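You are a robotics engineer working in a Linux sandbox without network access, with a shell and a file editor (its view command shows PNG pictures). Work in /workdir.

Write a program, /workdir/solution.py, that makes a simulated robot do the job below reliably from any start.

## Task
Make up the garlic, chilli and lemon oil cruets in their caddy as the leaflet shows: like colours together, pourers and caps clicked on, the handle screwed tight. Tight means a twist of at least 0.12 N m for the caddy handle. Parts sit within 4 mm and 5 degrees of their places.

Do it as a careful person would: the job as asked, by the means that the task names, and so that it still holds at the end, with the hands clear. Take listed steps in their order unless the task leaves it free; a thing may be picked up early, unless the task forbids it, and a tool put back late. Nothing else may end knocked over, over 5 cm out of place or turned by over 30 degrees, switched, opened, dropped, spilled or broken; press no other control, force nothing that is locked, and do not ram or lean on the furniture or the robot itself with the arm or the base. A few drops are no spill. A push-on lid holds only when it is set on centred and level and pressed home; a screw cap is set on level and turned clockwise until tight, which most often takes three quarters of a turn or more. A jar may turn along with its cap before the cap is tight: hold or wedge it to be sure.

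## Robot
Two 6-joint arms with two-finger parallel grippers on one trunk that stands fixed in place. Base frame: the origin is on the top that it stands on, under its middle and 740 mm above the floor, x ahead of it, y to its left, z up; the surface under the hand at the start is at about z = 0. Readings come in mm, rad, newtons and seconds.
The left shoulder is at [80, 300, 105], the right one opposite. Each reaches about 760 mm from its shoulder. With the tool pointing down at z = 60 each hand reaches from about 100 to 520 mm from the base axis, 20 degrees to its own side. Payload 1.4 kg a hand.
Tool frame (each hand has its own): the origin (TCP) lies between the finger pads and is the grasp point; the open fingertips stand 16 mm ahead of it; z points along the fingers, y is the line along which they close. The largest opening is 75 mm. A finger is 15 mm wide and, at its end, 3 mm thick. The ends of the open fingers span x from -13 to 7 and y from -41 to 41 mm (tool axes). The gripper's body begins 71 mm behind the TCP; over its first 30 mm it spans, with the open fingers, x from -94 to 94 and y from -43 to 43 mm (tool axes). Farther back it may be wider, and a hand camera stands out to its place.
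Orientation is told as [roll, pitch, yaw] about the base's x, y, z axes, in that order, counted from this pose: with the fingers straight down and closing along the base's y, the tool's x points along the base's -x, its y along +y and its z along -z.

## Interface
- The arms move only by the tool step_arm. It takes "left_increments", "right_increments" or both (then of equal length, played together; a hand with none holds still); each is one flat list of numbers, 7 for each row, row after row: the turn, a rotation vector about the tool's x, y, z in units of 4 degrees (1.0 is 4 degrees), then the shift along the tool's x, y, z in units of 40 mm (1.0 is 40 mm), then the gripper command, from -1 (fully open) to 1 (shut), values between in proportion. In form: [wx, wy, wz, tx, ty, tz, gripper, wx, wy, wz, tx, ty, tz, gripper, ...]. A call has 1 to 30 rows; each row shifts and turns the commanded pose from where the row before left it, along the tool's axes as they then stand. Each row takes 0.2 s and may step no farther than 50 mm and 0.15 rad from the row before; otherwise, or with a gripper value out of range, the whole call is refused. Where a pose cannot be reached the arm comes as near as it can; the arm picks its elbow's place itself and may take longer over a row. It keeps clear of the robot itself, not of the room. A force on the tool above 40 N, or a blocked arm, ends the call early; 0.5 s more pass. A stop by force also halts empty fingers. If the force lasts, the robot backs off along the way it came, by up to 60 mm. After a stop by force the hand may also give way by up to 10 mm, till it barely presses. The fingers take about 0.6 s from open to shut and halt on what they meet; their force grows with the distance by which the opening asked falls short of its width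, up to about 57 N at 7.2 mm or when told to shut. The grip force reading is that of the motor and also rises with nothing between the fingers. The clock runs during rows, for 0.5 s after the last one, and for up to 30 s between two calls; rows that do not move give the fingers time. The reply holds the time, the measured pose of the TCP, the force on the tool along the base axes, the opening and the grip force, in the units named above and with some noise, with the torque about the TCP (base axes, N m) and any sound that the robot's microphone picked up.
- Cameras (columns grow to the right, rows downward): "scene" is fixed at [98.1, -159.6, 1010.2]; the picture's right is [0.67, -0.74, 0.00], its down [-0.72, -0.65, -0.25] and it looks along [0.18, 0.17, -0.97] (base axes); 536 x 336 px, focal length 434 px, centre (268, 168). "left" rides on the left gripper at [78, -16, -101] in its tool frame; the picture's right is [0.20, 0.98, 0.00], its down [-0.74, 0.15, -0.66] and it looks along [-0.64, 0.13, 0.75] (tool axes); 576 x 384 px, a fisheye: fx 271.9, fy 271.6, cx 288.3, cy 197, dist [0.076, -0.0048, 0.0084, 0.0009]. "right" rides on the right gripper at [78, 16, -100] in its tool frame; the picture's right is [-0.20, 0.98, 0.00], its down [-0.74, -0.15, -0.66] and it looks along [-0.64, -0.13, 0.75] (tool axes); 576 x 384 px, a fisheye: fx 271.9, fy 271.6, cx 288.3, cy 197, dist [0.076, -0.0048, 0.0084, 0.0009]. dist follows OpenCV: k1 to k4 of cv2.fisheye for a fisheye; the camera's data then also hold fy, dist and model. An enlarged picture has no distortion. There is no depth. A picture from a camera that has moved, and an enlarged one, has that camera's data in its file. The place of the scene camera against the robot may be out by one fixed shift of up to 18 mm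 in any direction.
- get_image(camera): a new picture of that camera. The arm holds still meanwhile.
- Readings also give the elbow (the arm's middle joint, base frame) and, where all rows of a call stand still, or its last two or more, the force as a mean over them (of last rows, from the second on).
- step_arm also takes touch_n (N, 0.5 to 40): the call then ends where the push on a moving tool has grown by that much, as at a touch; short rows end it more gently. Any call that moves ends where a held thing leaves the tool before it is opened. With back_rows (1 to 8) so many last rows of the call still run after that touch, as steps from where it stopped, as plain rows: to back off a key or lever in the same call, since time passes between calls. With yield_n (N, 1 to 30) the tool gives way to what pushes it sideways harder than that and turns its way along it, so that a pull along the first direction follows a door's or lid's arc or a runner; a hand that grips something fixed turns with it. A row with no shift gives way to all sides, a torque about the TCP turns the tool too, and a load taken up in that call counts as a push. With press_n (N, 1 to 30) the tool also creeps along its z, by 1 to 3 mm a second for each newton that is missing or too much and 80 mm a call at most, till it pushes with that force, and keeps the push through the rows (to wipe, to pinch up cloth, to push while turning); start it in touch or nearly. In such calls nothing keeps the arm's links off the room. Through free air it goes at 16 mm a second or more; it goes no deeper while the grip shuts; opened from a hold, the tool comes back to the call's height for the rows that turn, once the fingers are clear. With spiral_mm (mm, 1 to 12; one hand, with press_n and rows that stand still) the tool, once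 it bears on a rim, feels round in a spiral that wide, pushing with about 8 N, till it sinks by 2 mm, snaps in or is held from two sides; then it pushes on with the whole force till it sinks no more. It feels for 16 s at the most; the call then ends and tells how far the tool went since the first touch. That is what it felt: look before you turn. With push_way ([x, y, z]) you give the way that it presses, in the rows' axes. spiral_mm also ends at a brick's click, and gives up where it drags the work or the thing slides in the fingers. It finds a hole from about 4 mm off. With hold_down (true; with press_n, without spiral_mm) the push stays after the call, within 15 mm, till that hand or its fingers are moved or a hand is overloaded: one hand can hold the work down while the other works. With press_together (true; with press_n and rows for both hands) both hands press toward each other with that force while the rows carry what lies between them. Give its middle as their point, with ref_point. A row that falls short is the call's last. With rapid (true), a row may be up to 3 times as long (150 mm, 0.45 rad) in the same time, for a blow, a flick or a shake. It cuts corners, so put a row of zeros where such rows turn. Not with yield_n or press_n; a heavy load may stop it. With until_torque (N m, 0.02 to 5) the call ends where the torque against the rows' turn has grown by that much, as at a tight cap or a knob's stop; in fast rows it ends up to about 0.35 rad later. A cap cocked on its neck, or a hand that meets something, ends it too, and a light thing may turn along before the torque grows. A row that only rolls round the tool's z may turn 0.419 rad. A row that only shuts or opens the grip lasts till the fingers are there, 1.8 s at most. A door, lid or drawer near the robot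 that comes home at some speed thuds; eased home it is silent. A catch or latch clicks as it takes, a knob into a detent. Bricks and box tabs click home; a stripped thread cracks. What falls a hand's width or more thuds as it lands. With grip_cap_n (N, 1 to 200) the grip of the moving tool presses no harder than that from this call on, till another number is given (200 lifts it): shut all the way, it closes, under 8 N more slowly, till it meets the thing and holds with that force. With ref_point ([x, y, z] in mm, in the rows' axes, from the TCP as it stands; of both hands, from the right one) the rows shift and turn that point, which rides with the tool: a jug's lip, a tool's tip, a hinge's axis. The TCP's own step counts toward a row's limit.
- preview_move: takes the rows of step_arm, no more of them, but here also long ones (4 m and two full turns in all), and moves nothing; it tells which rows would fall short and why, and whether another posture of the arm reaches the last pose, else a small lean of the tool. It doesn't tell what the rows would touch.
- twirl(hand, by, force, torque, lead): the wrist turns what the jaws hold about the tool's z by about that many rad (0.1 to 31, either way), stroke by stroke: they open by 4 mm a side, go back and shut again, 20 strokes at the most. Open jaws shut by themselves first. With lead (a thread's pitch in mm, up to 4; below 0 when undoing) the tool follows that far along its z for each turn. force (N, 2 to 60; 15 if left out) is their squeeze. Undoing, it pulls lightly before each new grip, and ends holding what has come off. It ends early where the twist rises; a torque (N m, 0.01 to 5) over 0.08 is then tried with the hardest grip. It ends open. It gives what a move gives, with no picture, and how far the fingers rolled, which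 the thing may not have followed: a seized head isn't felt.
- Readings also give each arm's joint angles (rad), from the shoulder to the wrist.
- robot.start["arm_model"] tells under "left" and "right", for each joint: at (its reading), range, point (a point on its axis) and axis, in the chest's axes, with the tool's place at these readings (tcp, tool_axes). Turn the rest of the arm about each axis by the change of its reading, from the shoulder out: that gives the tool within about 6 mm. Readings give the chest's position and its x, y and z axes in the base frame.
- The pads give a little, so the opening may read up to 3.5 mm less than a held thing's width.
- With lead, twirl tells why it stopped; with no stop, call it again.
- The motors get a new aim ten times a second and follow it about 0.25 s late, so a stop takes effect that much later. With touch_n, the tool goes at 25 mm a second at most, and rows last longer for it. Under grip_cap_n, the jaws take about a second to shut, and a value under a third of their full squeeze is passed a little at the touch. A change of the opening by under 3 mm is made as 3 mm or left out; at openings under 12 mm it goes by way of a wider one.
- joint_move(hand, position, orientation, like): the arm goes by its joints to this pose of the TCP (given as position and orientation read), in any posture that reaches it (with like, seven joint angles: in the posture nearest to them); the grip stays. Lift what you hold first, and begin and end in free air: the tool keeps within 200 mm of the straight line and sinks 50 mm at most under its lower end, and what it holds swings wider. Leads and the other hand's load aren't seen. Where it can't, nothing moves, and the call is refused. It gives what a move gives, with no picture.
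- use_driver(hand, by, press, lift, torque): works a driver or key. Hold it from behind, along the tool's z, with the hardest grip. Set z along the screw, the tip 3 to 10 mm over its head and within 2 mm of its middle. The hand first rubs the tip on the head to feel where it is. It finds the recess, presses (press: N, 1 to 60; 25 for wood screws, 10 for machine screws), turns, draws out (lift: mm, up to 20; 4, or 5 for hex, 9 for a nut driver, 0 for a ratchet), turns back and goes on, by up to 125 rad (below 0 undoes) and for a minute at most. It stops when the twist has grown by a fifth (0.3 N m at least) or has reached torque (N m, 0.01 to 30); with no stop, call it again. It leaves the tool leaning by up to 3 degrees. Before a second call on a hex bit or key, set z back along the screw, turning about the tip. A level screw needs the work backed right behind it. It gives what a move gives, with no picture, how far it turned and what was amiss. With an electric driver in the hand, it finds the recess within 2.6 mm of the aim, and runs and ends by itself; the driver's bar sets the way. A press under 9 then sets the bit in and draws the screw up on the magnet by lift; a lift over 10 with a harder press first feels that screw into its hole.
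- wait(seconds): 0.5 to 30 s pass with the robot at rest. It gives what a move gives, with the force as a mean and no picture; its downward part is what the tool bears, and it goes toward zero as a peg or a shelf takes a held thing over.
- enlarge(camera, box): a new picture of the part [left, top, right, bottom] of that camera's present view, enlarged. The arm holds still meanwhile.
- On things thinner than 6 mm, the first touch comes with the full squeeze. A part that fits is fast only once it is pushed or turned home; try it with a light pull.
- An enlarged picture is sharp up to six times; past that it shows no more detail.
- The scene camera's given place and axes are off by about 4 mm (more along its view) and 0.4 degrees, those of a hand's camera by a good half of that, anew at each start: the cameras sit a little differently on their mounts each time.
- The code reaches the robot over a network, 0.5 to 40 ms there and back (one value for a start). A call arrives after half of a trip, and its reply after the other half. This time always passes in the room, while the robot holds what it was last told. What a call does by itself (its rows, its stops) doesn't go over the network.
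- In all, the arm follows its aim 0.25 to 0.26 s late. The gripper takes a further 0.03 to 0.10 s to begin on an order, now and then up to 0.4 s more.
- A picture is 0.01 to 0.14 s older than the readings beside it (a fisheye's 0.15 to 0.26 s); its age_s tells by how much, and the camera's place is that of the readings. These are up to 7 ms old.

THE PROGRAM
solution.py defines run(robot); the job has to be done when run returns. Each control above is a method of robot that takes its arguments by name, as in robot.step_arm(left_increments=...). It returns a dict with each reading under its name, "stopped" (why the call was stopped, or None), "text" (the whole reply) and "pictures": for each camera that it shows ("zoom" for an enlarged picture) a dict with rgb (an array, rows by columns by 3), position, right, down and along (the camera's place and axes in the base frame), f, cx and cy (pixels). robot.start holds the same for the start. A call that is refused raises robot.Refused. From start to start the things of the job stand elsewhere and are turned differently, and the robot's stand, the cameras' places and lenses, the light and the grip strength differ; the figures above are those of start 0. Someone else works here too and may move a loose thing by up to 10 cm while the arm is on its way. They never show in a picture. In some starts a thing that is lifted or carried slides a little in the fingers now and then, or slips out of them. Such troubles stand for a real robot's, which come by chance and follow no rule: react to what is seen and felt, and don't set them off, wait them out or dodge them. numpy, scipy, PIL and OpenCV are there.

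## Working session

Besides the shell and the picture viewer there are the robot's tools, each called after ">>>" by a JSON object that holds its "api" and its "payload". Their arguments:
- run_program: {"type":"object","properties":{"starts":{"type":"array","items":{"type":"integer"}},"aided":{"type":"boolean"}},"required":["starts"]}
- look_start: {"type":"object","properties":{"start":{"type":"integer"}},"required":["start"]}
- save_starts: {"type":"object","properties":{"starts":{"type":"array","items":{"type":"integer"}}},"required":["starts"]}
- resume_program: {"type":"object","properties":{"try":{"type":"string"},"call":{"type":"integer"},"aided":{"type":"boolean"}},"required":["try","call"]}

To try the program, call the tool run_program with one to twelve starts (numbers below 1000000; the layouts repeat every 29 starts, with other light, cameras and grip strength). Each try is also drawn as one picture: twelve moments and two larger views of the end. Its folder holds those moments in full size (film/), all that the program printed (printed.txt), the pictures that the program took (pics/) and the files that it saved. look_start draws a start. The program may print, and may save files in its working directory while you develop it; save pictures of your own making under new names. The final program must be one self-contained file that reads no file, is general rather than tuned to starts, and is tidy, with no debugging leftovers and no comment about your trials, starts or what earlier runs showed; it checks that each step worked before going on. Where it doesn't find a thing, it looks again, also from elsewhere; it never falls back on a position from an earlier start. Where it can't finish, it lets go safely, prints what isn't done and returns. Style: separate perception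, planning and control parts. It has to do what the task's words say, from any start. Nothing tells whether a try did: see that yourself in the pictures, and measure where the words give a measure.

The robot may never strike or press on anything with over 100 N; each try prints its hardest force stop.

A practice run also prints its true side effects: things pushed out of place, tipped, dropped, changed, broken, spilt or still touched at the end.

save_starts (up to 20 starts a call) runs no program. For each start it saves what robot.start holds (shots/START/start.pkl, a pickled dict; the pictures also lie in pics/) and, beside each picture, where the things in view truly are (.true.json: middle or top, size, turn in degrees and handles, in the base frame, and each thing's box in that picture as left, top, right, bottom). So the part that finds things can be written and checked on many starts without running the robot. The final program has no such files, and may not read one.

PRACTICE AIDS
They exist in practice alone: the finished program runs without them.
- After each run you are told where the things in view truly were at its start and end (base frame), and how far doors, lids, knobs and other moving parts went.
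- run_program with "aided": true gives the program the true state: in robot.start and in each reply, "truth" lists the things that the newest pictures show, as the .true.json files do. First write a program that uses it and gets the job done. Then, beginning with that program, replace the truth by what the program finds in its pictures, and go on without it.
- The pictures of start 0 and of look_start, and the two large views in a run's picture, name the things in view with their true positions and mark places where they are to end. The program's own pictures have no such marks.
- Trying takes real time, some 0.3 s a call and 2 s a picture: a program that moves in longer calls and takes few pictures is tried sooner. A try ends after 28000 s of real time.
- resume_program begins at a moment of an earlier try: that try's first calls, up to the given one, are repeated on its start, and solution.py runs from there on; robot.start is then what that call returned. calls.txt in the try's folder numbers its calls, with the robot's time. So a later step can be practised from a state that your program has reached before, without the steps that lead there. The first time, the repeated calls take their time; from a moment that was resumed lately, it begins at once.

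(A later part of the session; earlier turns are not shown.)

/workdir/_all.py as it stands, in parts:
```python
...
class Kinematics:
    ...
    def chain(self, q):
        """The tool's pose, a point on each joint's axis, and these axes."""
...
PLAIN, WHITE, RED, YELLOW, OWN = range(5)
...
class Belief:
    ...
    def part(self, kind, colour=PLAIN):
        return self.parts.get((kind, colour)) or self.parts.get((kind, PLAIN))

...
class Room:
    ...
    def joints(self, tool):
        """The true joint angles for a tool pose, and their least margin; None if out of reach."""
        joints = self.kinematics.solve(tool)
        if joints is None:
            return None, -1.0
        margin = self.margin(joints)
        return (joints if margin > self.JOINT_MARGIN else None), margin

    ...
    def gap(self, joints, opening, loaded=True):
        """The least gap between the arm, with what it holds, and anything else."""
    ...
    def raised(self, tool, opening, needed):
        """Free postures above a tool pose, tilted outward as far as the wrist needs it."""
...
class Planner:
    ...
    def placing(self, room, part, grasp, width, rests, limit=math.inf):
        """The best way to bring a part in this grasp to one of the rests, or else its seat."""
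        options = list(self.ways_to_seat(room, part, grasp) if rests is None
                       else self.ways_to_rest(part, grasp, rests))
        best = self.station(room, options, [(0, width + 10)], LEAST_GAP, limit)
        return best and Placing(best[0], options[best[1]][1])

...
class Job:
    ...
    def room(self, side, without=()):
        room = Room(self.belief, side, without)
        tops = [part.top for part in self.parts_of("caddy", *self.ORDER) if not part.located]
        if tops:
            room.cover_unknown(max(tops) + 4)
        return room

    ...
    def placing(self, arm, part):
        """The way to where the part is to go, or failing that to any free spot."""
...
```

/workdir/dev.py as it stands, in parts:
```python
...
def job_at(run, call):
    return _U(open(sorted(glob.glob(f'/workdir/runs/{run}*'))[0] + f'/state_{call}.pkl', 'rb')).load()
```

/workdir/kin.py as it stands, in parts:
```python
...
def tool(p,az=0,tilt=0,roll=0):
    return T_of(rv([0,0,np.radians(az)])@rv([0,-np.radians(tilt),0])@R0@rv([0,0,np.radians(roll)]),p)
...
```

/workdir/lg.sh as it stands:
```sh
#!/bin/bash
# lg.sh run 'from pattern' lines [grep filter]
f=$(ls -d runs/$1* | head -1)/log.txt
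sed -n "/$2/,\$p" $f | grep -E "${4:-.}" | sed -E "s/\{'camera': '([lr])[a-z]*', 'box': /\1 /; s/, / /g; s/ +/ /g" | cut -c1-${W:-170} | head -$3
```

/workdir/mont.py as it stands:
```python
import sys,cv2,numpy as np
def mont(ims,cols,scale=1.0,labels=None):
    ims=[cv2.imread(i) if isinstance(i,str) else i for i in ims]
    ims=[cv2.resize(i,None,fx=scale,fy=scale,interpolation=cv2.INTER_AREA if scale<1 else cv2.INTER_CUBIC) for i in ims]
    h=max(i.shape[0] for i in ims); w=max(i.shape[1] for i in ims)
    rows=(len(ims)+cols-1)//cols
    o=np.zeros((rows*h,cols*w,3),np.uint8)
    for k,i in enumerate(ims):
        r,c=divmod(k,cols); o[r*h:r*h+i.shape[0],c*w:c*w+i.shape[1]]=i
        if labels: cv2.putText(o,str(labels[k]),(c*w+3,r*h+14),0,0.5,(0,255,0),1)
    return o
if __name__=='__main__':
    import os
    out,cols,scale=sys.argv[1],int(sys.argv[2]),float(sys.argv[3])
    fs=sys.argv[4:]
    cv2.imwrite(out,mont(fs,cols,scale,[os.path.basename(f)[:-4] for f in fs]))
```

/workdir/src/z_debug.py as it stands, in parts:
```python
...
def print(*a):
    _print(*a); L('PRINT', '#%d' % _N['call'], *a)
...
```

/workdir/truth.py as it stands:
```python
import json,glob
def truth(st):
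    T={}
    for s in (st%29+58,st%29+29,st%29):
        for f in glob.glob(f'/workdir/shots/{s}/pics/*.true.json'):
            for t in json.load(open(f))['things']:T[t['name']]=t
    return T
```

View /workdir/m.png

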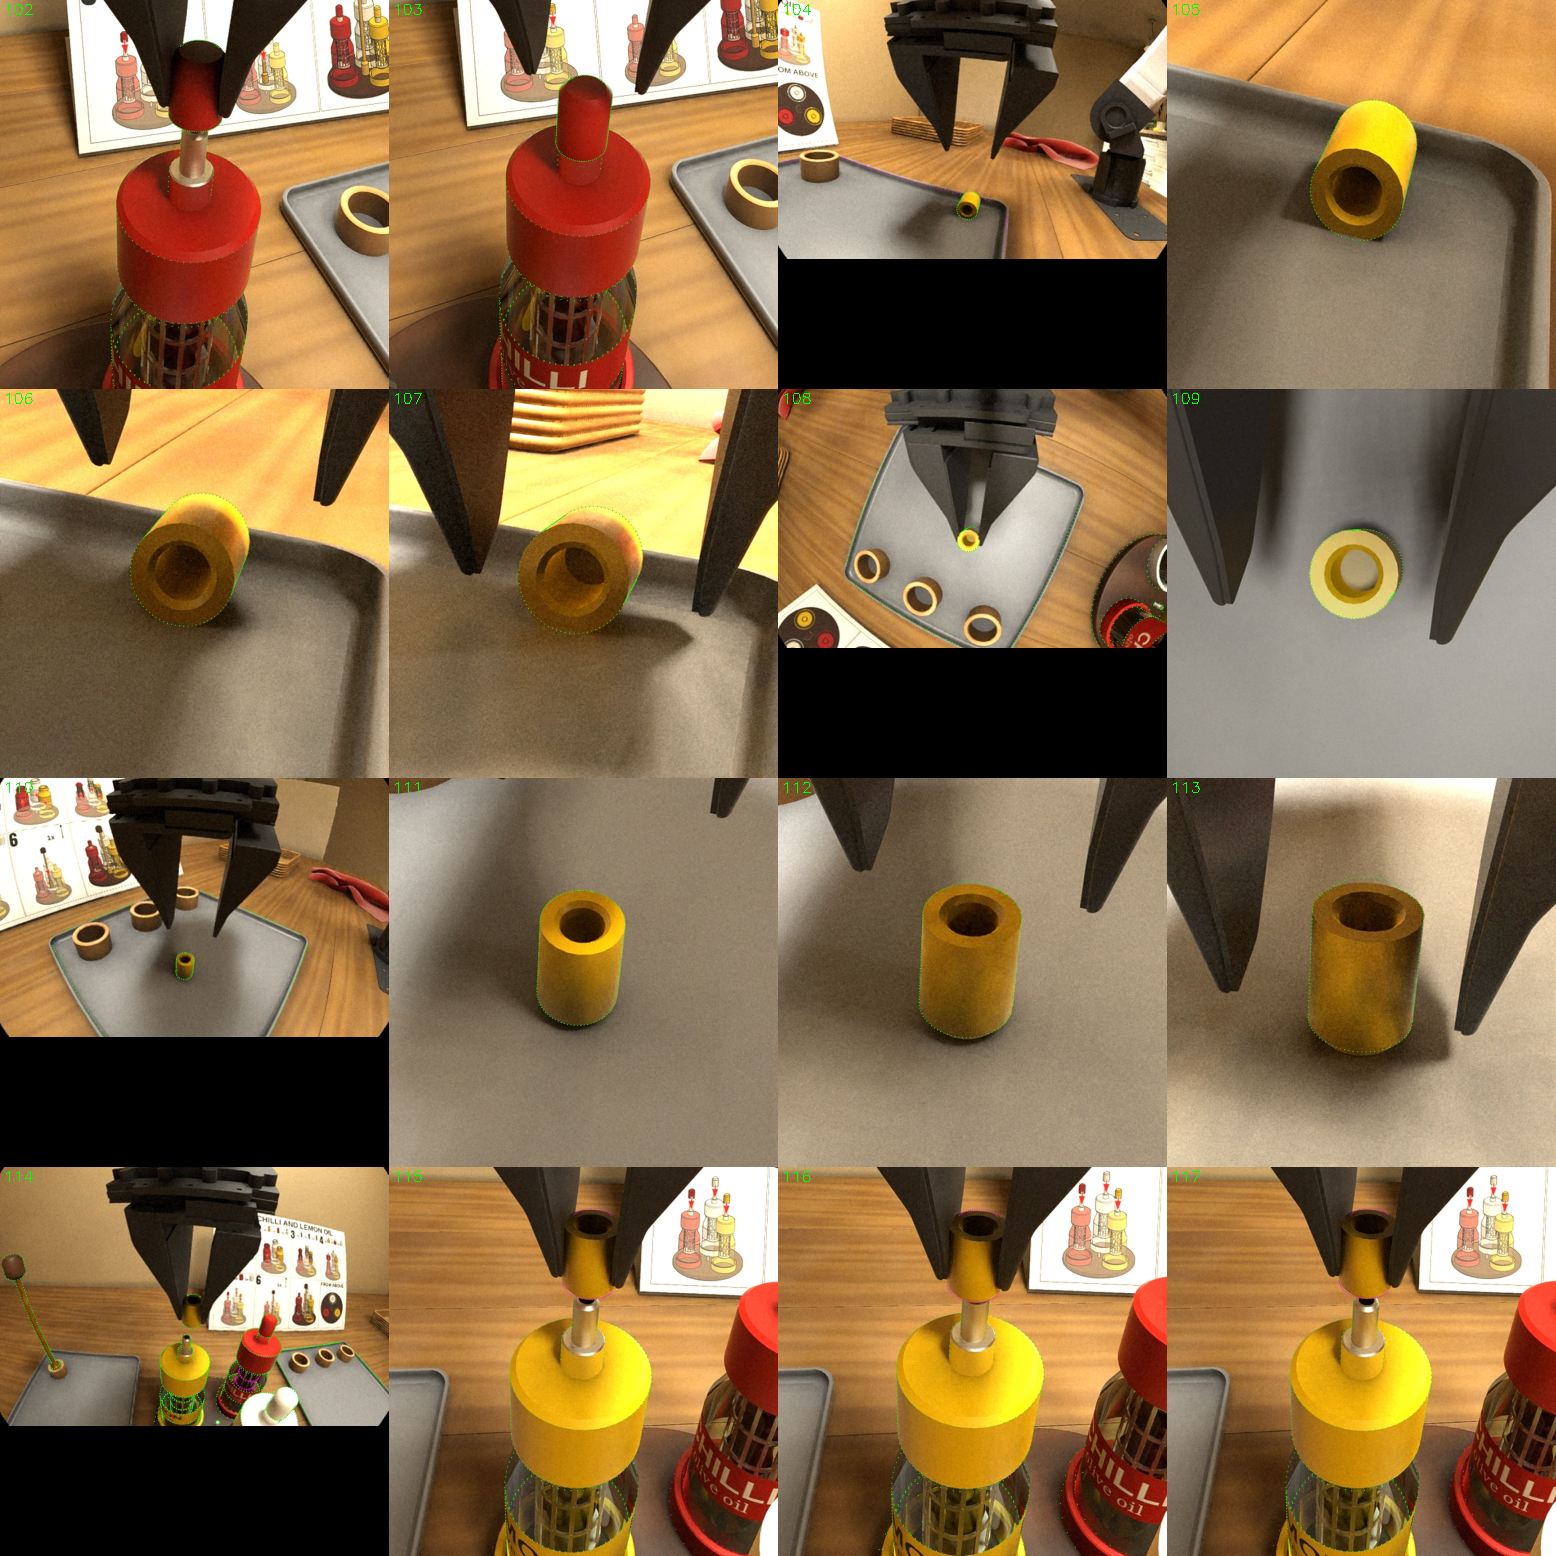

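```bash
cd /workdir && cat > t38.py <<'E'
exec(open('dev.py').read())
J=job_at('030_start217',453);B=J.belief;p=B.part('cap',YELLOW);arm=J.arms['right']
pl=J.placing(arm,p);room=J.room('right');q,_=room.joints(pl.way[-1])
print(np.degrees(arm.tool.joints),np.degrees(q),pl.way[-1][:3,3],room.gap(arm.tool.joints,14),room.gap(q,14))
for s in np.linspace(0,1,11):
    x=arm.tool.joints+s*(q-arm.tool.joints);print(room.kinematics.chain(x)[0][:3,3],round(room.gap(x,14),1))
for name,x in(('start',arm.tool.joints),('goal',q)):
    for y in room.raised(room.kinematics.chain(x)[0],14,lambda j:6):
        print(name,np.degrees(y),room.kinematics.chain(y)[0][:3,3],[round(room.gap(x+s*(y-x),14)) for s in np.linspace(0,1,9)])
E
python3 t38.py; W=170 ./lg.sh 030_start212 "make_up \['yellow cap" 140 "^(==|PLAN|PRINT|#.*step)|tray s"
```

```text
[ 15.35 -44.47 156.08  30.45  62.35 -31.38] [ 64.52   8.22 121.81  70.56 117.29 -50.64] [ 235.85 -178.53   71.35] 2.164442559201433 46.81695244368526
[ 235.81 -192.75   52.84] 2.2
[ 230.45 -194.05   46.58] 0.0
[ 225.53 -196.34   41.81] 1.9
[ 221.55 -199.25   38.86] 8.2
[ 218.97 -202.24   37.94] 8.8
[ 218.1  -204.62   39.16] 9.5
[ 219.09 -205.56   42.46] 12.8
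[ 221.83 -204.21   47.69] 18.5
[ 225.97 -199.72   54.55] 26.5
[ 230.92 -191.35   62.61] 36.1
[ 235.85 -178.53   71.35] 46.8
start [ 15.35 -41.63 127.71  55.98  62.35 -31.38] [ 235.81 -192.75  172.84] [2, -1, -3, -1, 3, 9, 8, 7, 10]
start [ 15.35 -36.3  111.35  67.01  62.35 -31.38] [ 235.81 -192.75  232.84] [2, -1, 2, 11, 16, 17, 28, 43, 60]
start [ -1.67 -45.51 111.24  85.41  52.9  -48.21] [ 176.05 -229.2   232.84] [2, -4, -5, 1, -3, -2, 15, 35, 39]
start [ 15.35 -28.92  92.47  78.51  62.35 -31.38] [ 235.81 -192.75  292.84] [2, 1, 12, 22, 30, 49, 62, 62, 62]
goal [ 64.52   5.25 116.59  78.76 117.29 -50.64] [ 235.85 -178.53  106.35] [47, 51, 55, 60, 62, 62, 62, 62, 62]
goal [ 74.55  -6.01 128.29  82.71 113.4  -40.41] [ 178.25 -218.31  106.35] [47, 52, 57, 55, 52, 50, 43, 37, 30]
goal [ 66.88  -2.31 114.43  82.03 121.51 -46.3 ] [ 235.85 -178.53  146.35] [47, 56, 62, 62, 62, 62, 62, 62, 62]
goal [ 88.07 -19.76 130.9   85.27 129.36 -17.05] [ 178.25 -218.31  146.35] [47, 60, 57, 45, 36, 31, 26, 16, 6]
goal [ 72.49 -12.86 115.13  80.84 132.03 -37.33] [ 235.85 -178.53  191.35] [47, 62, 62, 62, 62, 62, 59, 57, 57]
goal [ 78.69 -19.68 111.46  82.82 145.26 -28.49] [ 235.85 -178.53  251.35] [47, 62, 62, 60, 53, 49, 48, 51, 57]
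== make_up ['yellow cap'] cpu 82
== pick ['yellow cap'] cpu 82
PLAN yellow cap ('right' 'cost 5.2 tilt 90 open 38' 'gap' 3.0 'w' 22 (8 'lean 90'))
#414 step l n=23 t=590.8 p=[236.2 386.0 304.8] F=[0.07 -0.58 -1.23] M=[-0.02 0.01 0.0] w=28.3 
#415 step r n=18 t=595.1 p=[187.1 -175.8 68.6] F=[1.12 0.19 1.13] M=[0.0 0.05 0.01] w=37.8 
#418 step r n=3 t=596.8 p=[188.2 -176.9 43.6] F=[-0.2 0.7 -0.1] M=[0.03 0.02 -0.03] w=37.8 
#420 step r n=3 t=598.7 p=[188.6 -178.4 26.4] F=[-0.3 -0.1 0.0] M=[-0.01 0.01 -0.01] w=37.8 {'touch_n': 12} stopped in row 3 (right hand): the force on the tool changed b
#421 step r n=5 t=600.3 p=[188.3 -179.4 66.9] F=[0.7 -0.2 0.0] M=[0.0 0.0 0.01] w=37.8 
PRINT #421 Trying again: the right hand was stopped: stopped in row 3 (right hand): the force on the tool changed by as much as was asked; the commanded pose now lies on 
== pick ['yellow cap'] cpu 125
PLAN yellow cap ('right' 'cost 11.7 tilt 60 open 27' 'gap' 0 'w' 16 (4 'lean 0'))
#422 step r n=11 t=633.0 p=[128.9 -64.5 206.9] F=[0.76 -0.83 -0.99] M=[0.02 0.03 -0.01] w=74.8 
 tray seen m0.76 t1.0 s0 v0.88 b0.4; d [0.05 0.02 0.06] at [ 316.3 -107.3 4.8] lean 0.2 
#424 step r n=9 t=636.4 p=[88.2 -90.3 178.2] F=[-0.27 1.08 1.09] M=[0.0 0.02 0.02] w=74.8 
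 tray seen m0.79 t1.0 s0 v0.73 b0.4; d [0.06 0.06 0.06] at [ 316.5 -107.2 4.8] lean 0.2 
#426 step r n=9 t=639.7 p=[109.1 -83.0 157.8] F=[0.83 -0.62 -0.11] M=[-0.01 0.03 0.01] w=74.8 
 tray seen m0.52 t1.0 s0 v0.80 b0.4; d [0.02 0.02 0.05] at [ 316.7 -107.1 4.8] lean 0.2 
#428 step r n=7 t=642.5 p=[121.2 -80.9 137.4] F=[0.56 -1.2 -1.11] M=[0.02 0.03 0.0] w=74.8 
#430 step r n=27 t=649.9 p=[182.0 -170.9 68.1] F=[-0.67 0.0 0.17] M=[0.02 0.03 -0.01] w=27.1 
#433 step r n=2 t=651.3 p=[181.0 -172.9 67.2] F=[0.6 1.1 -0.6] M=[-0.04 0.02 0.01] w=27.1 
#434 step r n=4 t=652.7 p=[180.0 -171.6 39.4] F=[1.4 1.3 0.1] M=[0.02 -0.01 0.0] w=27.1 
#436 step r n=3 t=654.6 p=[179.7 -170.9 21.6] F=[-0.9 1.9 2.0] M=[0.01 0.0 -0.02] w=27.3 {'touch_n': 12} 
#437 step r n=2 t=655.6 p=[179.7 -170.9 21.4] F=[-1.5 0.9 4.9] M=[0.03 0.01 -0.03] w=27.3 
#438 step r n=2 t=656.5 p=[179.5 -170.5 21.3] F=[-0.4 1.1 6.5] M=[0.04 0.08 -0.02] w=27.3 
#439 step r n=2 t=657.4 p=[179.4 -170.5 21.2] F=[-0.7 0.0 6.8] M=[0.04 0.08 -0.04] w=27.1 
#440 step r n=2 t=658.4 p=[179.5 -170.1 20.9] F=[-0.6 2.2 8.0] M=[-0.01 0.12 -0.05] w=27.1 
#442 step r n=2 t=659.7 p=[179.5 -169.8 20.4] F=[-1.0 3.7 9.5] M=[0.01 0.11 -0.04] w=27.1 
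#443 step r n=2 t=660.6 p=[179.3 -169.4 20.2] F=[-1.1 3.1 9.9] M=[0.0 0.15 -0.08] w=27.1 
#444 step r n=2 t=661.5 p=[179.0 -169.1 20.1] F=[-1.1 2.3 10.1] M=[0.0 0.14 -0.07] w=27.1 
#445 step r n=2 t=662.5 p=[179.1 -169.1 19.8] F=[-1.5 4.9 10.7] M=[-0.06 0.15 -0.03] w=27.1 
== close_on ['' 'yellow cap'] cpu 178
#446 step r n=3 t=668.4 p=[181.8 -169.5 20.4] F=[-0.47 3.35 10.89] M=[0.01 0.1 -0.39] w=17.6 
#447 step r n=3 t=669.7 p=[183.6 -168.6 20.2] F=[-0.77 3.02 10.54] M=[0.02 0.06 -0.04] w=29.2 
#448 step r n=4 t=671.1 p=[178.1 -167.5 42.1] F=[-1.0 -3.0 -0.2] M=[0.04 -0.05 0.03] w=29.5 
PRINT #448 Trying again: the fingers did not close on the yellow cap
== pick ['yellow cap'] cpu 178
PLAN yellow cap ('right' 'cost 11.8 tilt 55 open 32' 'gap' 0 'w' 16 (4 'lean 0'))
#449 step r n=6 t=702.8 p=[176.4 -169.6 61.6] F=[0.31 -1.36 -0.43] M=[0.0 0.0 -0.02] w=32.5 
#452 step r n=2 t=704.2 p=[181.1 -170.9 62.1] F=[-0.1 -0.7 -0.5] M=[0.01 0.01 0.0] w=32.5 
#453 step r n=3 t=705.3 p=[180.7 -169.8 41.0] F=[-1.0 0.5 0.3] M=[0.0 -0.01 0.0] w=32.5 
#455 step r n=3 t=707.2 p=[181.4 -169.8 22.0] F=[-0.7 0.9 4.1] M=[0.11 0.11 -0.06] w=32.4 {'touch_n': 12} 
#456 step r n=2 t=708.2 p=[181.5 -169.9 21.9] F=[-2.3 2.5 4.4] M=[0.02 0.06 -0.04] w=32.5 
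#457 step r n=2 t=709.1 p=[181.4 -169.8 21.9] F=[-1.4 2.4 3.8] M=[0.02 0.12 -0.08] w=32.5 
#458 step r n=2 t=710.0 p=[181.3 -169.8 21.9] F=[-1.7 1.9 5.6] M=[0.03 0.13 -0.06] w=32.4 
#459 step r n=2 t=711.0 p=[181.4 -169.8 21.8] F=[-1.9 3.7 6.3] M=[-0.02 0.09 -0.06] w=32.5 
#461 step r n=2 t=712.2 p=[181.4 -169.7 21.7] F=[-2.9 5.4 5.9] M=[-0.04 0.11 -0.05] w=32.5 
#462 step r n=2 t=713.2 p=[181.4 -169.7 21.6] F=[-3.3 4.2 7.9] M=[-0.02 0.13 -0.04] w=32.5 
#463 step r n=2 t=714.1 p=[181.1 -169.6 21.6] F=[-2.2 3.6 7.3] M=[0.01 0.2 -0.1] w=32.4 
#464 step r n=2 t=715.0 p=[181.3 -169.7 21.3] F=[-2.1 5.2 10.9] M=[0.03 0.21 -0.09] w=32.4 
== close_on ['' 'yellow cap'] cpu 224
#465 step r n=3 t=721.0 p=[182.4 -171.7 20.6] F=[-1.14 3.51 7.95] M=[-0.02 0.17 -0.24] w=17.7 
#466 step r n=3 t=722.3 p=[184.0 -172.0 21.1] F=[-0.78 1.25 8.81] M=[0.85 0.33 0.04] w=29.4 
#467 step r n=4 t=723.6 p=[183.2 -174.3 48.0] F=[0.0 -0.4 0.3] M=[0.01 -0.02 0.04] w=29.7 
PRINT #467 Trying again: the fingers did not close on the yellow cap
== pick ['yellow cap'] cpu 224
PLAN yellow cap ('right' 'cost 11.8 tilt 55 open 32' 'gap' 0 'w' 16 (4 'lean 0'))
#468 step r n=5 t=755.1 p=[180.0 -171.3 64.0] F=[0.51 0.37 -1.07] M=[-0.05 -0.02 0.04] w=32.7 
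#471 step r n=3 t=756.7 p=[181.1 -170.4 41.2] F=[-0.1 -0.3 0.1] M=[-0.02 0.01 -0.03] w=32.7 
#473 step r n=3 t=758.6 p=[180.9 -169.9 22.0] F=[-0.8 1.1 3.9] M=[0.06 0.04 -0.06] w=32.5 {'touch_n': 12} 
#474 step r n=2 t=759.6 p=[181.1 -170.2 21.9] F=[-1.2 2.3 4.8] M=[0.02 0.08 -0.06] w=32.7 
#475 step r n=2 t=760.5 p=[181.1 -170.3 21.8] F=[-1.8 3.6 5.2] M=[0.03 0.11 -0.04] w=32.7 
#476 step r n=2 t=761.4 p=[181.1 -170.3 21.7] F=[-2.4 5.0 7.5] M=[0.0 0.13 -0.05] w=32.7 
#477 step r n=2 t=762.4 p=[181.1 -170.3 21.6] F=[-2.5 5.0 8.9] M=[0.03 0.14 -0.09] w=32.7 
#479 step r n=2 t=763.6 p=[180.9 -170.3 21.5] F=[-2.0 6.6 10.2] M=[0.05 0.24 -0.16] w=32.5 
#480 step r n=2 t=764.5 p=[180.9 -170.3 21.2] F=[-4.2 7.6 10.3] M=[0.0 0.24 -0.1] w=32.7 
#481 step r n=2 t=765.4 p=[180.8 -170.2 21.0] F=[-3.4 8.3 13.3] M=[0.05 0.25 -0.21] w=32.5 
#482 step r n=2 t=766.4 p=[180.9 -170.3 20.8] F=[-4.7 8.8 13.3] M=[-0.01 0.22 -0.09] w=32.7 
== close_on ['' 'yellow cap'] cpu 273
#483 step r n=3 t=772.3 p=[182.9 -173.3 20.2] F=[-2.93 6.07 11.11] M=[0.0 0.13 -0.42] w=17.7 
#484 step r n=3 t=773.6 p=[186.8 -173.2 20.7] F=[-1.08 1.92 12.28] M=[1.26 0.46 -0.02] w=29.2 
#485 step r n=4 t=775.0 p=[184.5 -176.6 44.1] F=[-0.7 -1.5 -1.6] M=[-0.01 -0.06 0.04] w=29.7 
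PRINT #485 Trying again: the fingers did not close on the yellow cap
== pick ['yellow cap'] cpu 273
PLAN yellow cap ('right' 'cost 11.6 tilt 55 open 32' 'gap' 0 'w' 16 (4 'lean 0'))
#486 step r n=5 t=806.5 p=[181.6 -173.6 63.1] F=[0.51 0.2 -1.08] M=[-0.01 -0.02 -0.02] w=32.7 
#489 step r n=2 t=807.9 p=[180.5 -173.5 63.7] F=[0.1 -1.4 -0.3] M=[-0.02 0.01 0.02] w=32.7 
#490 step r n=3 t=809.0 p=[181.1 -173.7 40.1] F=[-0.8 -3.1 0.0] M=[0.04 0.04 -0.02] w=32.7 
#492 step r n=3 t=810.9 p=[181.8 -173.1 21.8] F=[-1.2 0.4 2.6] M=[0.06 0.04 -0.06] w=32.7 {'touch_n': 12} 
#493 step r n=2 t=811.8 p=[181.7 -173.0 21.8] F=[-0.1 0.6 3.6] M=[0.06 0.03 -0.02] w=32.5 
#494 step r n=2 t=812.7 p=[181.7 -173.0 21.7] F=[-0.1 2.8 5.4] M=[0.02 0.08 -0.04] w=32.7 
#495 step r n=2 t=813.7 p=[181.8 -173.2 21.5] F=[-2.0 2.8 7.6] M=[0.02 0.11 -0.08] w=32.7 
#496 step r n=2 t=814.6 p=[181.7 -173.1 21.5] F=[-1.7 2.9 6.2] M=[0.07 0.18 -0.09] w=32.5 
#498 step r n=2 t=815.8 p=[181.6 -173.1 21.4] F=[-1.6 3.6 7.6] M=[0.24 0.22 -0.15] w=32.5 
#499 step r n=2 t=816.8 p=[181.4 -173.0 21.3] F=[-1.1 2.9 9.7] M=[0.51 0.37 -0.25] w=32.4 
#500 step r n=2 t=817.7 p=[181.5 -173.1 21.3] F=[-2.3 5.5 11.7] M=[0.53 0.37 -0.22] w=32.5 
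#501 step r n=2 t=818.6 p=[181.2 -173.3 21.2] F=[-2.1 5.2 11.2] M=[0.45 0.39 -0.27] w=32.4 
== close_on ['' 'yellow cap'] cpu 318
#502 step r n=3 t=824.5 p=[182.7 -175.3 20.0] F=[-1.49 3.86 8.4] M=[0.01 0.16 -0.3] w=17.8 
#503 step r n=3 t=825.9 p=[185.3 -175.0 22.4] F=[-0.92 1.44 10.77] M=[1.12 0.4 0.02] w=29.4 
#504 step r n=4 t=827.2 p=[183.9 -178.2 48.0] F=[0.1 2.1 -1.2] M=[0.04 -0.01 0.03] w=29.8 
PRINT #504 Trying again: the fingers did not close on the yellow cap
== pick ['yellow cap'] cpu 318
PLAN yellow cap ('right' 'cost 11.5 tilt 55 open 32' 'gap' 0 'w' 16 (4 'lean 0'))
#505 step r n=5 t=858.7 p=[181.7 -173.8 62.7] F=[0.24 -0.13 -0.95] M=[0.02 0.03 0.02] w=32.9 
#508 step r n=2 t=860.1 p=[180.7 -174.6 63.2] F=[0.4 0.1 0.8] M=[0.0 0.04 -0.01] w=32.9 
#509 step r n=3 t=861.2 p=[180.5 -176.2 40.8] F=[-0.2 1.0 -0.2] M=[-0.01 0.01 -0.03] w=32.9 
#511 step r n=3 t=863.1 p=[180.1 -176.0 21.8] F=[-0.8 -0.5 4.9] M=[0.53 0.19 -0.01] w=32.7 {'touch_n': 12} 
#512 step r n=2 t=864.1 p=[180.9 -175.7 22.6] F=[-1.1 -1.0 4.6] M=[0.58 0.21 0.05] w=32.7 
#513 step r n=2 t=865.0 p=[180.8 -175.7 22.4] F=[0.4 -0.9 6.7] M=[0.74 0.27 0.06] w=32.7 
#514 step r n=2 t=865.9 p=[180.9 -175.5 22.9] F=[-0.3 -1.4 8.1] M=[0.91 0.4 0.08] w=32.5 
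#515 step r n=2 t=866.9 p=[181.1 -175.3 22.9] F=[-0.4 -0.7 11.7] M=[1.09 0.47 0.13] w=32.5 
#516 step r n=2 t=867.8 p=[181.1 -176.3 23.1] F=[-0.2 2.2 2.5] M=[0.3 0.17 0.14] w=32.9 
#517 step r n=4 t=869.1 p=[181.0 -177.8 57.1] F=[1.1 0.3 -1.6] M=[0.01 -0.01 0.0] w=32.9 
PRINT #517 Trying again: the right hand meets something
== pick ['yellow cap'] cpu 364
PLAN yellow cap ('right' 'cost 11.9 tilt 60 open 32' 'gap' 0 'w' 16 (4 'lean 0'))
#518 step r n=16 t=902.8 p=[223.6 -136.5 156.8] F=[0.53 1.17 0.37] M=[-0.03 0.01 -0.05] w=74.8 
#520 step r n=15 t=906.9 p=[180.2 -170.2 66.2] F=[-0.07 -0.34 0.25] M=[0.01 -0.03 0.03] w=31.5 
 tray seen m0.59 t1.0 s0 v0.53 b2.6; d [-0.84 -0.73 -1.17] at [ 316.2 -107.5 4.8] lean 0.2 
#523 step r n=3 t=908.5 p=[184.3 -177.7 65.1] F=[-0.6 0.4 0.2] M=[0.02 -0.01 -0.03] w=31.5 
#524 step r n=3 t=909.7 p=[184.1 -177.6 40.6] F=[-1.5 -1.4 1.1] M=[-0.01 -0.01 -0.04] w=31.5 
#526 step r n=3 t=911.6 p=[183.8 -176.7 22.0] F=[-1.9 1.7 2.9] M=[0.06 0.07 -0.05] w=31.5 {'touch_n': 12} 
#527 step r n=2 t=912.5 p=[183.6 -176.5 22.0] F=[0.4 0.9 4.8] M=[0.06 0.08 -0.07] w=31.3 
#528 step r n=2 t=913.4 p=[183.6 -176.4 21.8] F=[-0.8 0.9 5.8] M=[0.05 0.13 -0.05] w=31.3 
#529 step r n=2 t=914.4 p=[183.5 -176.3 21.8] F=[-2.0 1.6 6.8] M=[0.07 0.1 -0.07] w=31.3 
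#530 step r n=2 t=915.3 p=[183.1 -176.3 21.5] F=[-1.7 3.2 7.0] M=[0.01 0.16 -0.08] w=31.3 
#532 step r n=2 t=916.6 p=[183.1 -176.2 21.4] F=[-1.0 2.3 8.4] M=[0.02 0.19 -0.05] w=31.3 
#533 step r n=2 t=917.5 p=[182.9 -176.0 21.1] F=[-0.7 3.6 9.9] M=[-0.02 0.19 -0.04] w=31.3 
#534 step r n=2 t=918.4 p=[182.7 -175.7 20.8] F=[-0.9 3.7 11.0] M=[0.01 0.19 -0.04] w=31.3 
#535 step r n=2 t=919.4 p=[182.7 -175.6 20.7] F=[-1.4 4.2 11.0] M=[-0.02 0.18 -0.03] w=31.3 
== close_on ['' 'yellow cap'] cpu 413
#536 step r n=3 t=925.3 p=[182.5 -176.4 19.8] F=[-0.89 3.27 10.14] M=[0.05 0.2 -0.02] w=18.0 
#537 step r n=3 t=926.6 p=[183.9 -176.4 20.3] F=[-1.57 4.32 10.86] M=[0.04 0.14 -0.02] w=29.7 
#538 step r n=4 t=928.0 p=[180.9 -177.5 44.4] F=[0.1 -0.8 0.1] M=[-0.02 -0.03 0.03] w=30.0 
PRINT #538 Trying again: the fingers did not close on the yellow cap
== pick ['yellow cap'] cpu 413
PLAN yellow cap ('right' 'cost 6.8 tilt 55 open 32' 'gap' 0 'w' 16 (4 'lean 0'))
#539 step r n=8 t=960.1 p=[186.6 -173.9 63.1] F=[-0.6 -0.37 -0.39] M=[0.01 -0.02 -0.01] w=33.0 
#542 step r n=2 t=961.5 p=[187.1 -176.8 63.8] F=[0.2 -0.5 0.6] M=[0.03 0.0 -0.07] w=33.0 
#543 step r n=3 t=962.6 p=[188.1 -178.6 38.9] F=[-0.1 -0.1 1.0] M=[0.04 0.03 -0.01] w=33.0 
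#545 step r n=3 t=964.5 p=[188.2 -178.1 19.7] F=[0.2 -0.4 2.6] M=[0.06 -0.03 -0.05] w=33.0 {'touch_n': 12} 
#546 step r n=2 t=965.4 p=[188.0 -177.8 19.7] F=[-0.1 -0.1 2.9] M=[0.08 -0.02 -0.02] w=33.0 
#547 step r n=2 t=966.4 p=[187.7 -177.7 19.6] F=[-1.1 -1.8 2.7] M=[0.02 -0.03 0.05] w=33.0 
#548 step r n=2 t=967.3 p=[188.2 -178.5 19.5] F=[-0.2 3.9 2.4] M=[-0.03 -0.06 0.02] w=33.0 
#549 step r n=2 t=968.2 p=[187.7 -178.0 19.5] F=[0.7 0.6 1.5] M=[0.01 -0.02 -0.02] w=33.0 
#551 step r n=2 t=969.4 p=[186.9 -177.3 19.3] F=[1.6 0.2 2.9] M=[0.0 -0.03 0.01] w=33.1 
#552 step r n=2 t=970.4 p=[187.3 -177.8 19.2] F=[0.6 -0.1 3.8] M=[0.0 -0.13 0.06] w=33.0 
#553 step r n=2 t=971.3 p=[186.8 -177.3 19.2] F=[-1.1 -1.5 3.0] M=[0.01 -0.1 -0.01] w=33.1 
#554 step r n=2 t=972.2 p=[187.1 -177.5 19.3] F=[0.4 1.6 3.5] M=[-0.08 -0.12 0.01] w=33.0 
== close_on ['' 'yellow cap'] cpu 461
```

```bash
cd /workdir && W=150 ./lg.sh 030_start212 "^#554 " 120 "^(==|PLAN|PRINT|#.*step)|tray s|yellow cap"; sed -n '/^#414 /,/^#680/p' runs/030_start212/log.txt | grep PIC | awk '{print $1,$3}' | tr '\n' ';'
```

```text
#554 step r n=2 t=972.2 p=[187.1 -177.5 19.3] F=[0.4 1.6 3.5] M=[-0.08 -0.12 0.01] w=33.0 
== close_on ['' 'yellow cap'] cpu 461
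#555 step r n=3 t=978.1 p=[186.1 -176.4 19.4] F=[0.86 -0.13 3.9] M=[-0.04 0.01 -0.07] w=17.1 
#556 step r n=4 t=979.5 p=[182.2 -171.2 34.2] F=[0.2 0.1 -4.5] M=[-0.27 0.15 0.0] w=17.2 
== carry ['yellow cap'] cpu 461
#557 step r n=30 t=986.5 p=[269.8 -134.1 79.9] F=[0.1 1.1 -1.6] M=[0.24 0.31 -0.04] w=17.1 
#558 step r n=4 t=987.8 p=[268.0 -135.6 72.8] F=[0.61 0.95 -1.81] M=[0.3 0.31 0.01] w=17.1 
PRINT #558 Trying again: the right arm did not get through: None
== carry ['yellow cap'] cpu 461
#559 step r n=5 t=989.6 p=[280.2 -133.8 81.0] F=[-1.18 -0.75 -3.74] M=[0.3 0.28 0.0] w=17.1 
 yellow cap seen m0.42 t0.5 s2 v0.73 b0.6; m0.64 t0.6 s3 v0.74 b3.0; d [3.28 2.48 0.49] at [ 290.9 -130.8 60.8] lean 6.7 
== set_down ['' 'yellow cap' ''] cpu 463
#561 step r n=4 t=992.1 p=[295.5 -130.6 59.0] F=[-1.0 0.2 1.5] M=[0.16 0.24 -0.02] w=17.1 
#562 step r n=6 t=993.9 p=[297.5 -128.7 57.5] F=[-4.3 -3.0 8.0] M=[0.1 0.27 -0.05] w=17.1 
#563 step r n=1 t=994.6 p=[296.9 -128.7 56.8] F=[-3.8 -2.0 8.2] M=[0.18 0.19 -0.08] w=17.1 
#564 step r n=5 t=996.1 p=[297.8 -128.4 57.5] F=[-6.1 -2.1 9.7] M=[0.09 0.27 -0.05] w=17.1 
#565 step r n=3 t=997.5 p=[297.9 -127.9 58.6] F=[0.99 0.19 0.75] M=[0.06 0.02 0.01] w=30.1 right hand out of reach approached as far as the arm can: r
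#566 step r n=5 t=999.0 p=[288.9 -139.8 80.5] F=[0.2 0.6 -0.2] M=[-0.01 0.01 0.0] w=30.1 
 yellow cap missing m0.06 t0.0 s2 v1.00 b3.3; m0.09 t0.0 s2 v1.00 b5.7; d [0. 0. 0.] at [ 310. -126. 15.] lean 0.0 
PRINT #567 Trying again: the yellow cap did not stay where it was put
#568 step r n=14 t=1003.6 p=[240.7 -78.8 156.4] F=[-1.02 -0.38 -0.8] M=[-0.02 -0.02 0.0] w=74.8 
 FIND yellow cap True m0.30 t0.7 s1 v1.00 b0.0; m0.23 t0.6 s0 v1.00 b0.0; m0.83 t1.0 s1 v1.00 b0.0; (array([ 295.8 -103.1 8.6]) 'lean 3')
#570 step r n=14 t=1010.4 p=[259.2 -158.8 135.2] F=[-0.24 -0.35 -0.25] M=[0.04 0.02 -0.01] w=74.8 
 yellow cap seen m0.82 t1.0 s3 v1.00 b3.1; d [-0.82 -2.62 -2.74] at [ 296.3 -103. 7.7] lean 2.3 
== pick ['yellow cap'] cpu 468
PLAN yellow cap ('right' 'cost 8.5 tilt 10 open 32' 'gap' 0 'w' 16 (4 'lean 0'))
 REACH right yellow cap 4.8
#572 step r n=13 t=1021.9 p=[312.5 -37.0 152.9] F=[-0.3 -1.67 -0.8] M=[-0.01 0.01 0.0] w=74.8 
 yellow cap seen m0.95 t1.0 s1 v1.00 b3.0; d [-2.2 -1.17 1.44] at [ 295. -103.6 9.7] lean 1.3 
 REACH right yellow cap 2.3
#574 step r n=21 t=1027.0 p=[297.0 -94.9 71.9] F=[0.39 0.65 0.29] M=[-0.02 0.0 -0.01] w=31.8 
 yellow cap seen m0.83 t1.0 s2 v1.00 b0.7; d [-0.51 0.57 0.11] at [ 294.7 -103.4 10.3] lean 1.3 
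 yellow cap seen m0.97 t1.0 s1 v1.00 b0.2; d [-0.59 -0.23 0.81] at [ 294. -103.5 11.1] lean 1.0 
#577 step r n=2 t=1028.7 p=[295.2 -95.2 71.4] F=[2.2 0.4 0.3] M=[-0.04 -0.01 -0.01] w=31.8 
#578 step r n=3 t=1029.9 p=[294.7 -94.9 49.7] F=[0.3 -0.6 0.2] M=[0.01 0.01 0.02] w=31.8 
 yellow cap seen m0.96 t1.0 s6 v1.00 b1.3; d [-1.34 1.45 0.09] at [ 293.8 -103.4 11.3] lean 1.1 
#580 step r n=3 t=1031.8 p=[293.6 -94.7 33.2] F=[-0.6 -0.7 4.3] M=[-0.06 0.01 -0.02] w=31.8 {'touch_n': 12} 
#581 step r n=2 t=1032.8 p=[293.4 -94.4 32.8] F=[-2.0 -0.7 8.8] M=[-0.13 -0.02 -0.01] w=31.8 
#582 step r n=2 t=1033.7 p=[293.4 -94.1 32.3] F=[-1.1 -1.1 12.3] M=[-0.23 0.01 0.0] w=31.8 
#583 step r n=2 t=1034.6 p=[293.5 -94.1 31.9] F=[-1.3 -1.4 14.1] M=[-0.26 0.01 -0.05] w=31.8 
#584 step r n=2 t=1035.5 p=[293.6 -94.4 32.8] F=[-1.4 -1.3 6.1] M=[-0.1 -0.02 -0.02] w=31.8 
#585 step r n=4 t=1036.9 p=[293.7 -95.3 61.2] F=[0.6 -0.2 -0.3] M=[-0.03 -0.05 0.03] w=31.8 
PRINT #585 Trying again: the right hand meets something
== pick ['yellow cap'] cpu 477
PLAN yellow cap ('left' 'cost 0.8 tilt 20 open 32' 'gap' 3.0 'w' 16 None)
#586 step r n=23 t=1042.7 p=[238.4 -380.5 307.9] F=[0.2 -0.07 0.9] M=[-0.01 0.0 0.01] w=31.8 
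 REACH left yellow cap 1.4
#587 step l n=30 t=1049.4 p=[291.1 -110.9 79.5] F=[-0.4 1.9 -1.3] M=[0.03 0.03 -0.03] w=32.4 
#588 step l n=4 t=1050.7 p=[289.4 -112.5 78.3] F=[-0.47 1.84 -0.51] M=[-0.03 0.03 -0.03] w=32.4 
 yellow cap seen m0.86 t1.0 s2 v1.00 b0.7; d [-0.79 0.41 -0.58] at [ 292.4 -103.7 13.8] lean 1.3 
 yellow cap seen m0.91 t1.0 s0 v1.00 b0.1; d [ 0. 0.03 -0.1 ] at [ 292.4 -103.4 13.7] lean 1.2 
#591 step l n=2 t=1052.5 p=[288.7 -111.4 77.2] F=[0.5 -0.4 -0.2] M=[-0.03 0.02 -0.06] w=32.4 
#592 step l n=4 t=1053.9 p=[288.6 -110.5 47.9] F=[0.1 -0.6 -0.4] M=[0.0 -0.03 -0.01] w=32.4 
 yellow cap seen m0.95 t1.0 s1 v1.00 b1.6; d [ 0.65 1.04 -0.63] at [ 292.6 -103.3 13.6] lean 1.2 
#594 step l n=3 t=1055.7 p=[288.5 -111.1 35.4] F=[-0.1 -1.5 2.8] M=[0.03 0.0 0.0] w=32.4 {'touch_n': 12} 
#595 step l n=2 t=1056.7 p=[288.8 -111.1 35.1] F=[0.8 -3.6 5.4] M=[-0.07 0.02 0.03] w=32.2 
#596 step l n=2 t=1057.6 p=[289.0 -110.9 34.9] F=[0.3 -2.2 7.4] M=[-0.03 0.02 -0.02] w=32.2 
#597 step l n=2 t=1058.5 p=[289.1 -110.9 34.7] F=[-0.6 -2.7 7.8] M=[-0.04 0.02 -0.02] w=32.2 
#598 step l n=2 t=1059.4 p=[288.4 -109.8 35.7] F=[-0.5 0.1 1.3] M=[0.01 0.01 0.01] w=32.4 
#599 step l n=5 t=1061.0 p=[288.3 -110.1 72.0] F=[-2.3 5.2 -0.6] M=[-0.01 -0.03 -0.04] w=32.4 
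PRINT #599 Trying again: the left hand meets something
== pick ['yellow cap'] cpu 480
PLAN yellow cap ('left' 'cost 0.7 tilt 20 open 32' 'gap' 3.0 'w' 16 None)
#600 step l n=19 t=1066.2 p=[149.4 95.2 196.8] F=[0.72 -0.78 0.99] M=[-0.02 -0.04 0.05] w=75.0 
 yellow cap seen m0.91 t1.0 s4 v1.00 b0.7; d [-0.57 0.24 -1. ] at [ 292.4 -103.3 13.9] lean 1.0 
 REACH left yellow cap 3.2
#602 step l n=12 t=1070.2 p=[204.9 -99.5 148.9] F=[-1.15 2.15 -0.7] M=[-0.01 0.02 0.0] w=75.0 
 yellow cap seen m0.82 t1.0 s0 v1.00 b4.3; d [-1.57 -0.13 -1.22] at [ 292.4 -103.2 13.9] lean 1.0 
 REACH left yellow cap 2.6
#604 step l n=14 t=1073.9 p=[290.0 -111.2 77.0] F=[-1.22 2.69 -0.49] M=[-0.01 -0.03 -0.02] w=32.4 
 yellow cap seen m0.84 t1.0 s0 v1.00 b1.6; d [ 0.15 0.25 -0.45] at [ 292.4 -103.2 13.8] lean 1.0 
 yellow cap seen m0.92 t1.0 s1 v1.00 b0.2; d [-0.07 0.08 -0.11] at [ 292.4 -103.2 13.8] lean 0.9 
#607 step l n=2 t=1075.5 p=[288.9 -109.8 73.9] F=[0.5 -1.0 0.9] M=[0.01 0.01 -0.06] w=32.4 
#608 step l n=3 t=1076.6 p=[288.4 -108.8 49.8] F=[1.4 -1.3 -0.2] M=[0.0 0.02 0.0] w=32.4 
 yellow cap seen m0.93 t0.9 s0 v1.00 b1.5; d [ 0.16 0.29 -0.71] at [ 292.5 -103.2 13.8] lean 0.9 
#610 step l n=3 t=1078.5 p=[289.7 -110.0 35.2] F=[-0.1 1.4 0.4] M=[-0.04 -0.03 0.03] w=32.2 {'touch_n': 12} 
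#611 step l n=2 t=1079.4 p=[289.9 -110.0 35.0] F=[0.3 -1.9 3.8] M=[-0.03 0.04 -0.02] w=32.2 
#612 step l n=2 t=1080.3 p=[290.1 -110.0 34.7] F=[0.6 -2.1 7.0] M=[-0.01 0.07 -0.01] w=32.2 
#613 step l n=2 t=1081.2 p=[290.0 -109.6 34.3] F=[-0.4 -1.8 7.8] M=[-0.05 0.06 -0.03] w=32.2 
#614 step l n=2 t=1082.2 p=[289.5 -108.7 34.7] F=[-1.6 2.3 1.4] M=[-0.05 -0.05 0.0] w=32.2 
#615 step l n=5 t=1083.7 p=[289.8 -108.6 68.9] F=[-0.7 0.0 -0.3] M=[0.0 -0.02 -0.04] w=32.4 
PRINT #615 Trying again: the left hand meets something
== pick ['yellow cap'] cpu 483
PLAN yellow cap ('left' 'cost 0.7 tilt 20 open 32' 'gap' 3.0 'w' 16 None)
#616 step l n=14 t=1087.9 p=[152.8 20.5 253.4] F=[0.2 -0.76 0.64] M=[0.02 0.0 0.02] w=74.5 
 yellow cap seen m0.85 t1.0 s1 v1.00 b0.6; d [-0.2 0.18 -0.53] at [ 292.4 -103.2 14. ] lean 0.8 
 REACH left yellow cap 3.2
#618 step l n=11 t=1092.0 p=[253.9 -106.9 207.3] F=[-1.19 1.43 -1.25] M=[0.0 0.04 0.01] w=74.5 
 yellow cap seen m0.73 t1.0 s0 v1.00 b4.1; d [-0.8 -1.15 -0.16] at [ 292.3 -103.2 14. ] lean 0.8 
 REACH left yellow cap 2.8
#620 step l n=11 t=1095.0 p=[292.8 -108.8 76.9] F=[-0.98 2.02 -0.2] M=[0.0 0.0 0.0] w=31.9 
 yellow cap seen m0.86 t1.0 s0 v1.00 b3.1; d [-0.55 -0.09 -1.87] at [ 292.3 -103.2 14. ] lean 0.8 
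 yellow cap seen m0.93 t1.0 s1 v1.00 b0.2; d [-0.06 0.08 -0.08] at [ 292.4 -103.2 14. ] lean 0.7 
#623 step l n=2 t=1096.5 p=[290.6 -109.3 76.3] F=[-0.1 -0.8 0.4] M=[0.0 0.0 -0.02] w=31.9 
#624 step l n=3 t=1097.6 p=[289.5 -108.9 52.6] F=[0.0 0.2 0.5] M=[0.0 0.02 0.0] w=31.9 
 yellow cap seen m0.96 t1.0 s0 v1.00 b1.6; d [ 0.02 0.27 -0.53] at [ 292.4 -103.2 14. ] lean 0.7 
#626 step l n=3 t=1099.6 p=[289.9 -107.9 33.4] F=[0.0 -0.5 2.4] M=[0.02 0.02 0.02] w=31.9 {'touch_n': 12} 
#627 step l n=2 t=1100.5 p=[289.9 -107.9 33.1] F=[-0.7 -0.1 4.2] M=[0.0 0.06 0.0] w=31.9 
#628 step l n=2 t=1101.5 p=[290.3 -107.8 33.0] F=[0.0 -1.1 4.4] M=[-0.02 0.05 0.01] w=31.9 
#629 step l n=2 t=1102.4 p=[290.3 -107.5 32.8] F=[-1.3 0.3 5.2] M=[0.03 0.08 0.03] w=31.9 
#630 step l n=2 t=1103.3 p=[290.0 -107.7 32.6] F=[-0.8 0.4 6.4] M=[-0.04 0.05 -0.02] w=31.9 
 yellow cap seen m0.75 t0.6 s1 v1.00 b1.4; d [ 0.26 0.86 -0.9 ] at [ 292.4 -103.2 14. ] lean 0.7 
#632 step l n=2 t=1107.3 p=[290.5 -107.7 32.4] F=[-2.0 1.5 6.8] M=[-0.03 0.07 0.0] w=31.8 
#633 step l n=2 t=1108.2 p=[291.0 -107.7 32.3] F=[-2.0 2.8 6.4] M=[0.02 0.08 -0.02] w=31.9 
#634 step l n=2 t=1109.1 p=[291.0 -107.8 32.0] F=[-2.2 3.4 8.5] M=[-0.03 0.05 -0.05] w=31.8 
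#635 step l n=2 t=1110.1 p=[290.9 -107.9 32.0] F=[-2.5 1.1 9.6] M=[-0.04 0.07 -0.09] w=31.8 
#636 step l n=2 t=1111.0 p=[290.7 -107.9 32.5] F=[-4.2 5.2 3.8] M=[0.0 0.02 -0.04] w=31.9 
#637 step l n=5 t=1112.5 p=[292.3 -109.6 61.4] F=[-0.6 2.2 -0.6] M=[0.0 0.03 -0.02] w=31.9 
PRINT #637 Trying again: the left hand meets something
== pick ['yellow cap'] cpu 489
PLAN yellow cap ('left' 'cost 0.6 tilt 20 open 32' 'gap' 3.0 'w' 16 None)
#638 step l n=13 t=1116.5 p=[167.8 48.3 189.8] F=[0.72 -1.28 0.61] M=[0.0 -0.02 -0.01] w=74.8 
 yellow cap seen m0.87 t1.0 s3 v1.00 b0.4; d [-0.09 0.29 -0.61] at [ 292.3 -103.2 14.1] lean 0.6 
 REACH left yellow cap 3.1
#640 step l n=12 t=1120.9 p=[167.2 -54.1 138.1] F=[-0.22 2.04 -0.78] M=[0.0 0.04 0.02] w=74.8 
 yellow cap seen m0.94 t1.0 s1 v1.00 b4.1; d [-1.54 -1.71 -0.15] at [ 292.3 -103.2 14. ] lean 0.6 
 REACH left yellow cap 2.6
#642 step l n=12 t=1124.1 p=[290.0 -107.9 76.8] F=[-1.47 2.81 -0.61] M=[-0.02 0.05 -0.02] w=32.2 
 yellow cap seen m0.89 t1.0 s1 v1.00 b3.3; d [ 1.35 0.58 -0.71] at [ 292.3 -103.2 14. ] lean 0.6 
 yellow cap seen m0.95 t1.0 s0 v1.00 b0.2; d [ 0.05 -0.02 -0.15] at [ 292.3 -103.2 14. ] lean 0.5 
#416 105;#417 106;#419 107;#423 108;#425 109;#427 110;#429 111;#431 112;#432 113;#435 114;#441 115;#450 116;#451 117;#454 118;#460 119;#469 120;#470 121;#472 122;#478 123;#487 124;#488 125;#491 126;#497 127;#506 128;#507 129;#510 130;#519 131;#521 132;#522 133;#525 134;#531 135;#540 136;#541 137;#544 138;#550 139;#560 140;#567 141;#569 142;#571 143;#573 144;#575 145;#576 146;#579 147;#589 148;#590 149;#593 150;#601 151;#603 152;#605 153;#606 154;#609 155;#617 156;#619 157;#621 158;#622 159;#625 160;#631 161;#639 162;#641 163;#643 164;#644 165;#647 166;#654 167;#662 168;#664 169;#666 170;#680 171;
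```

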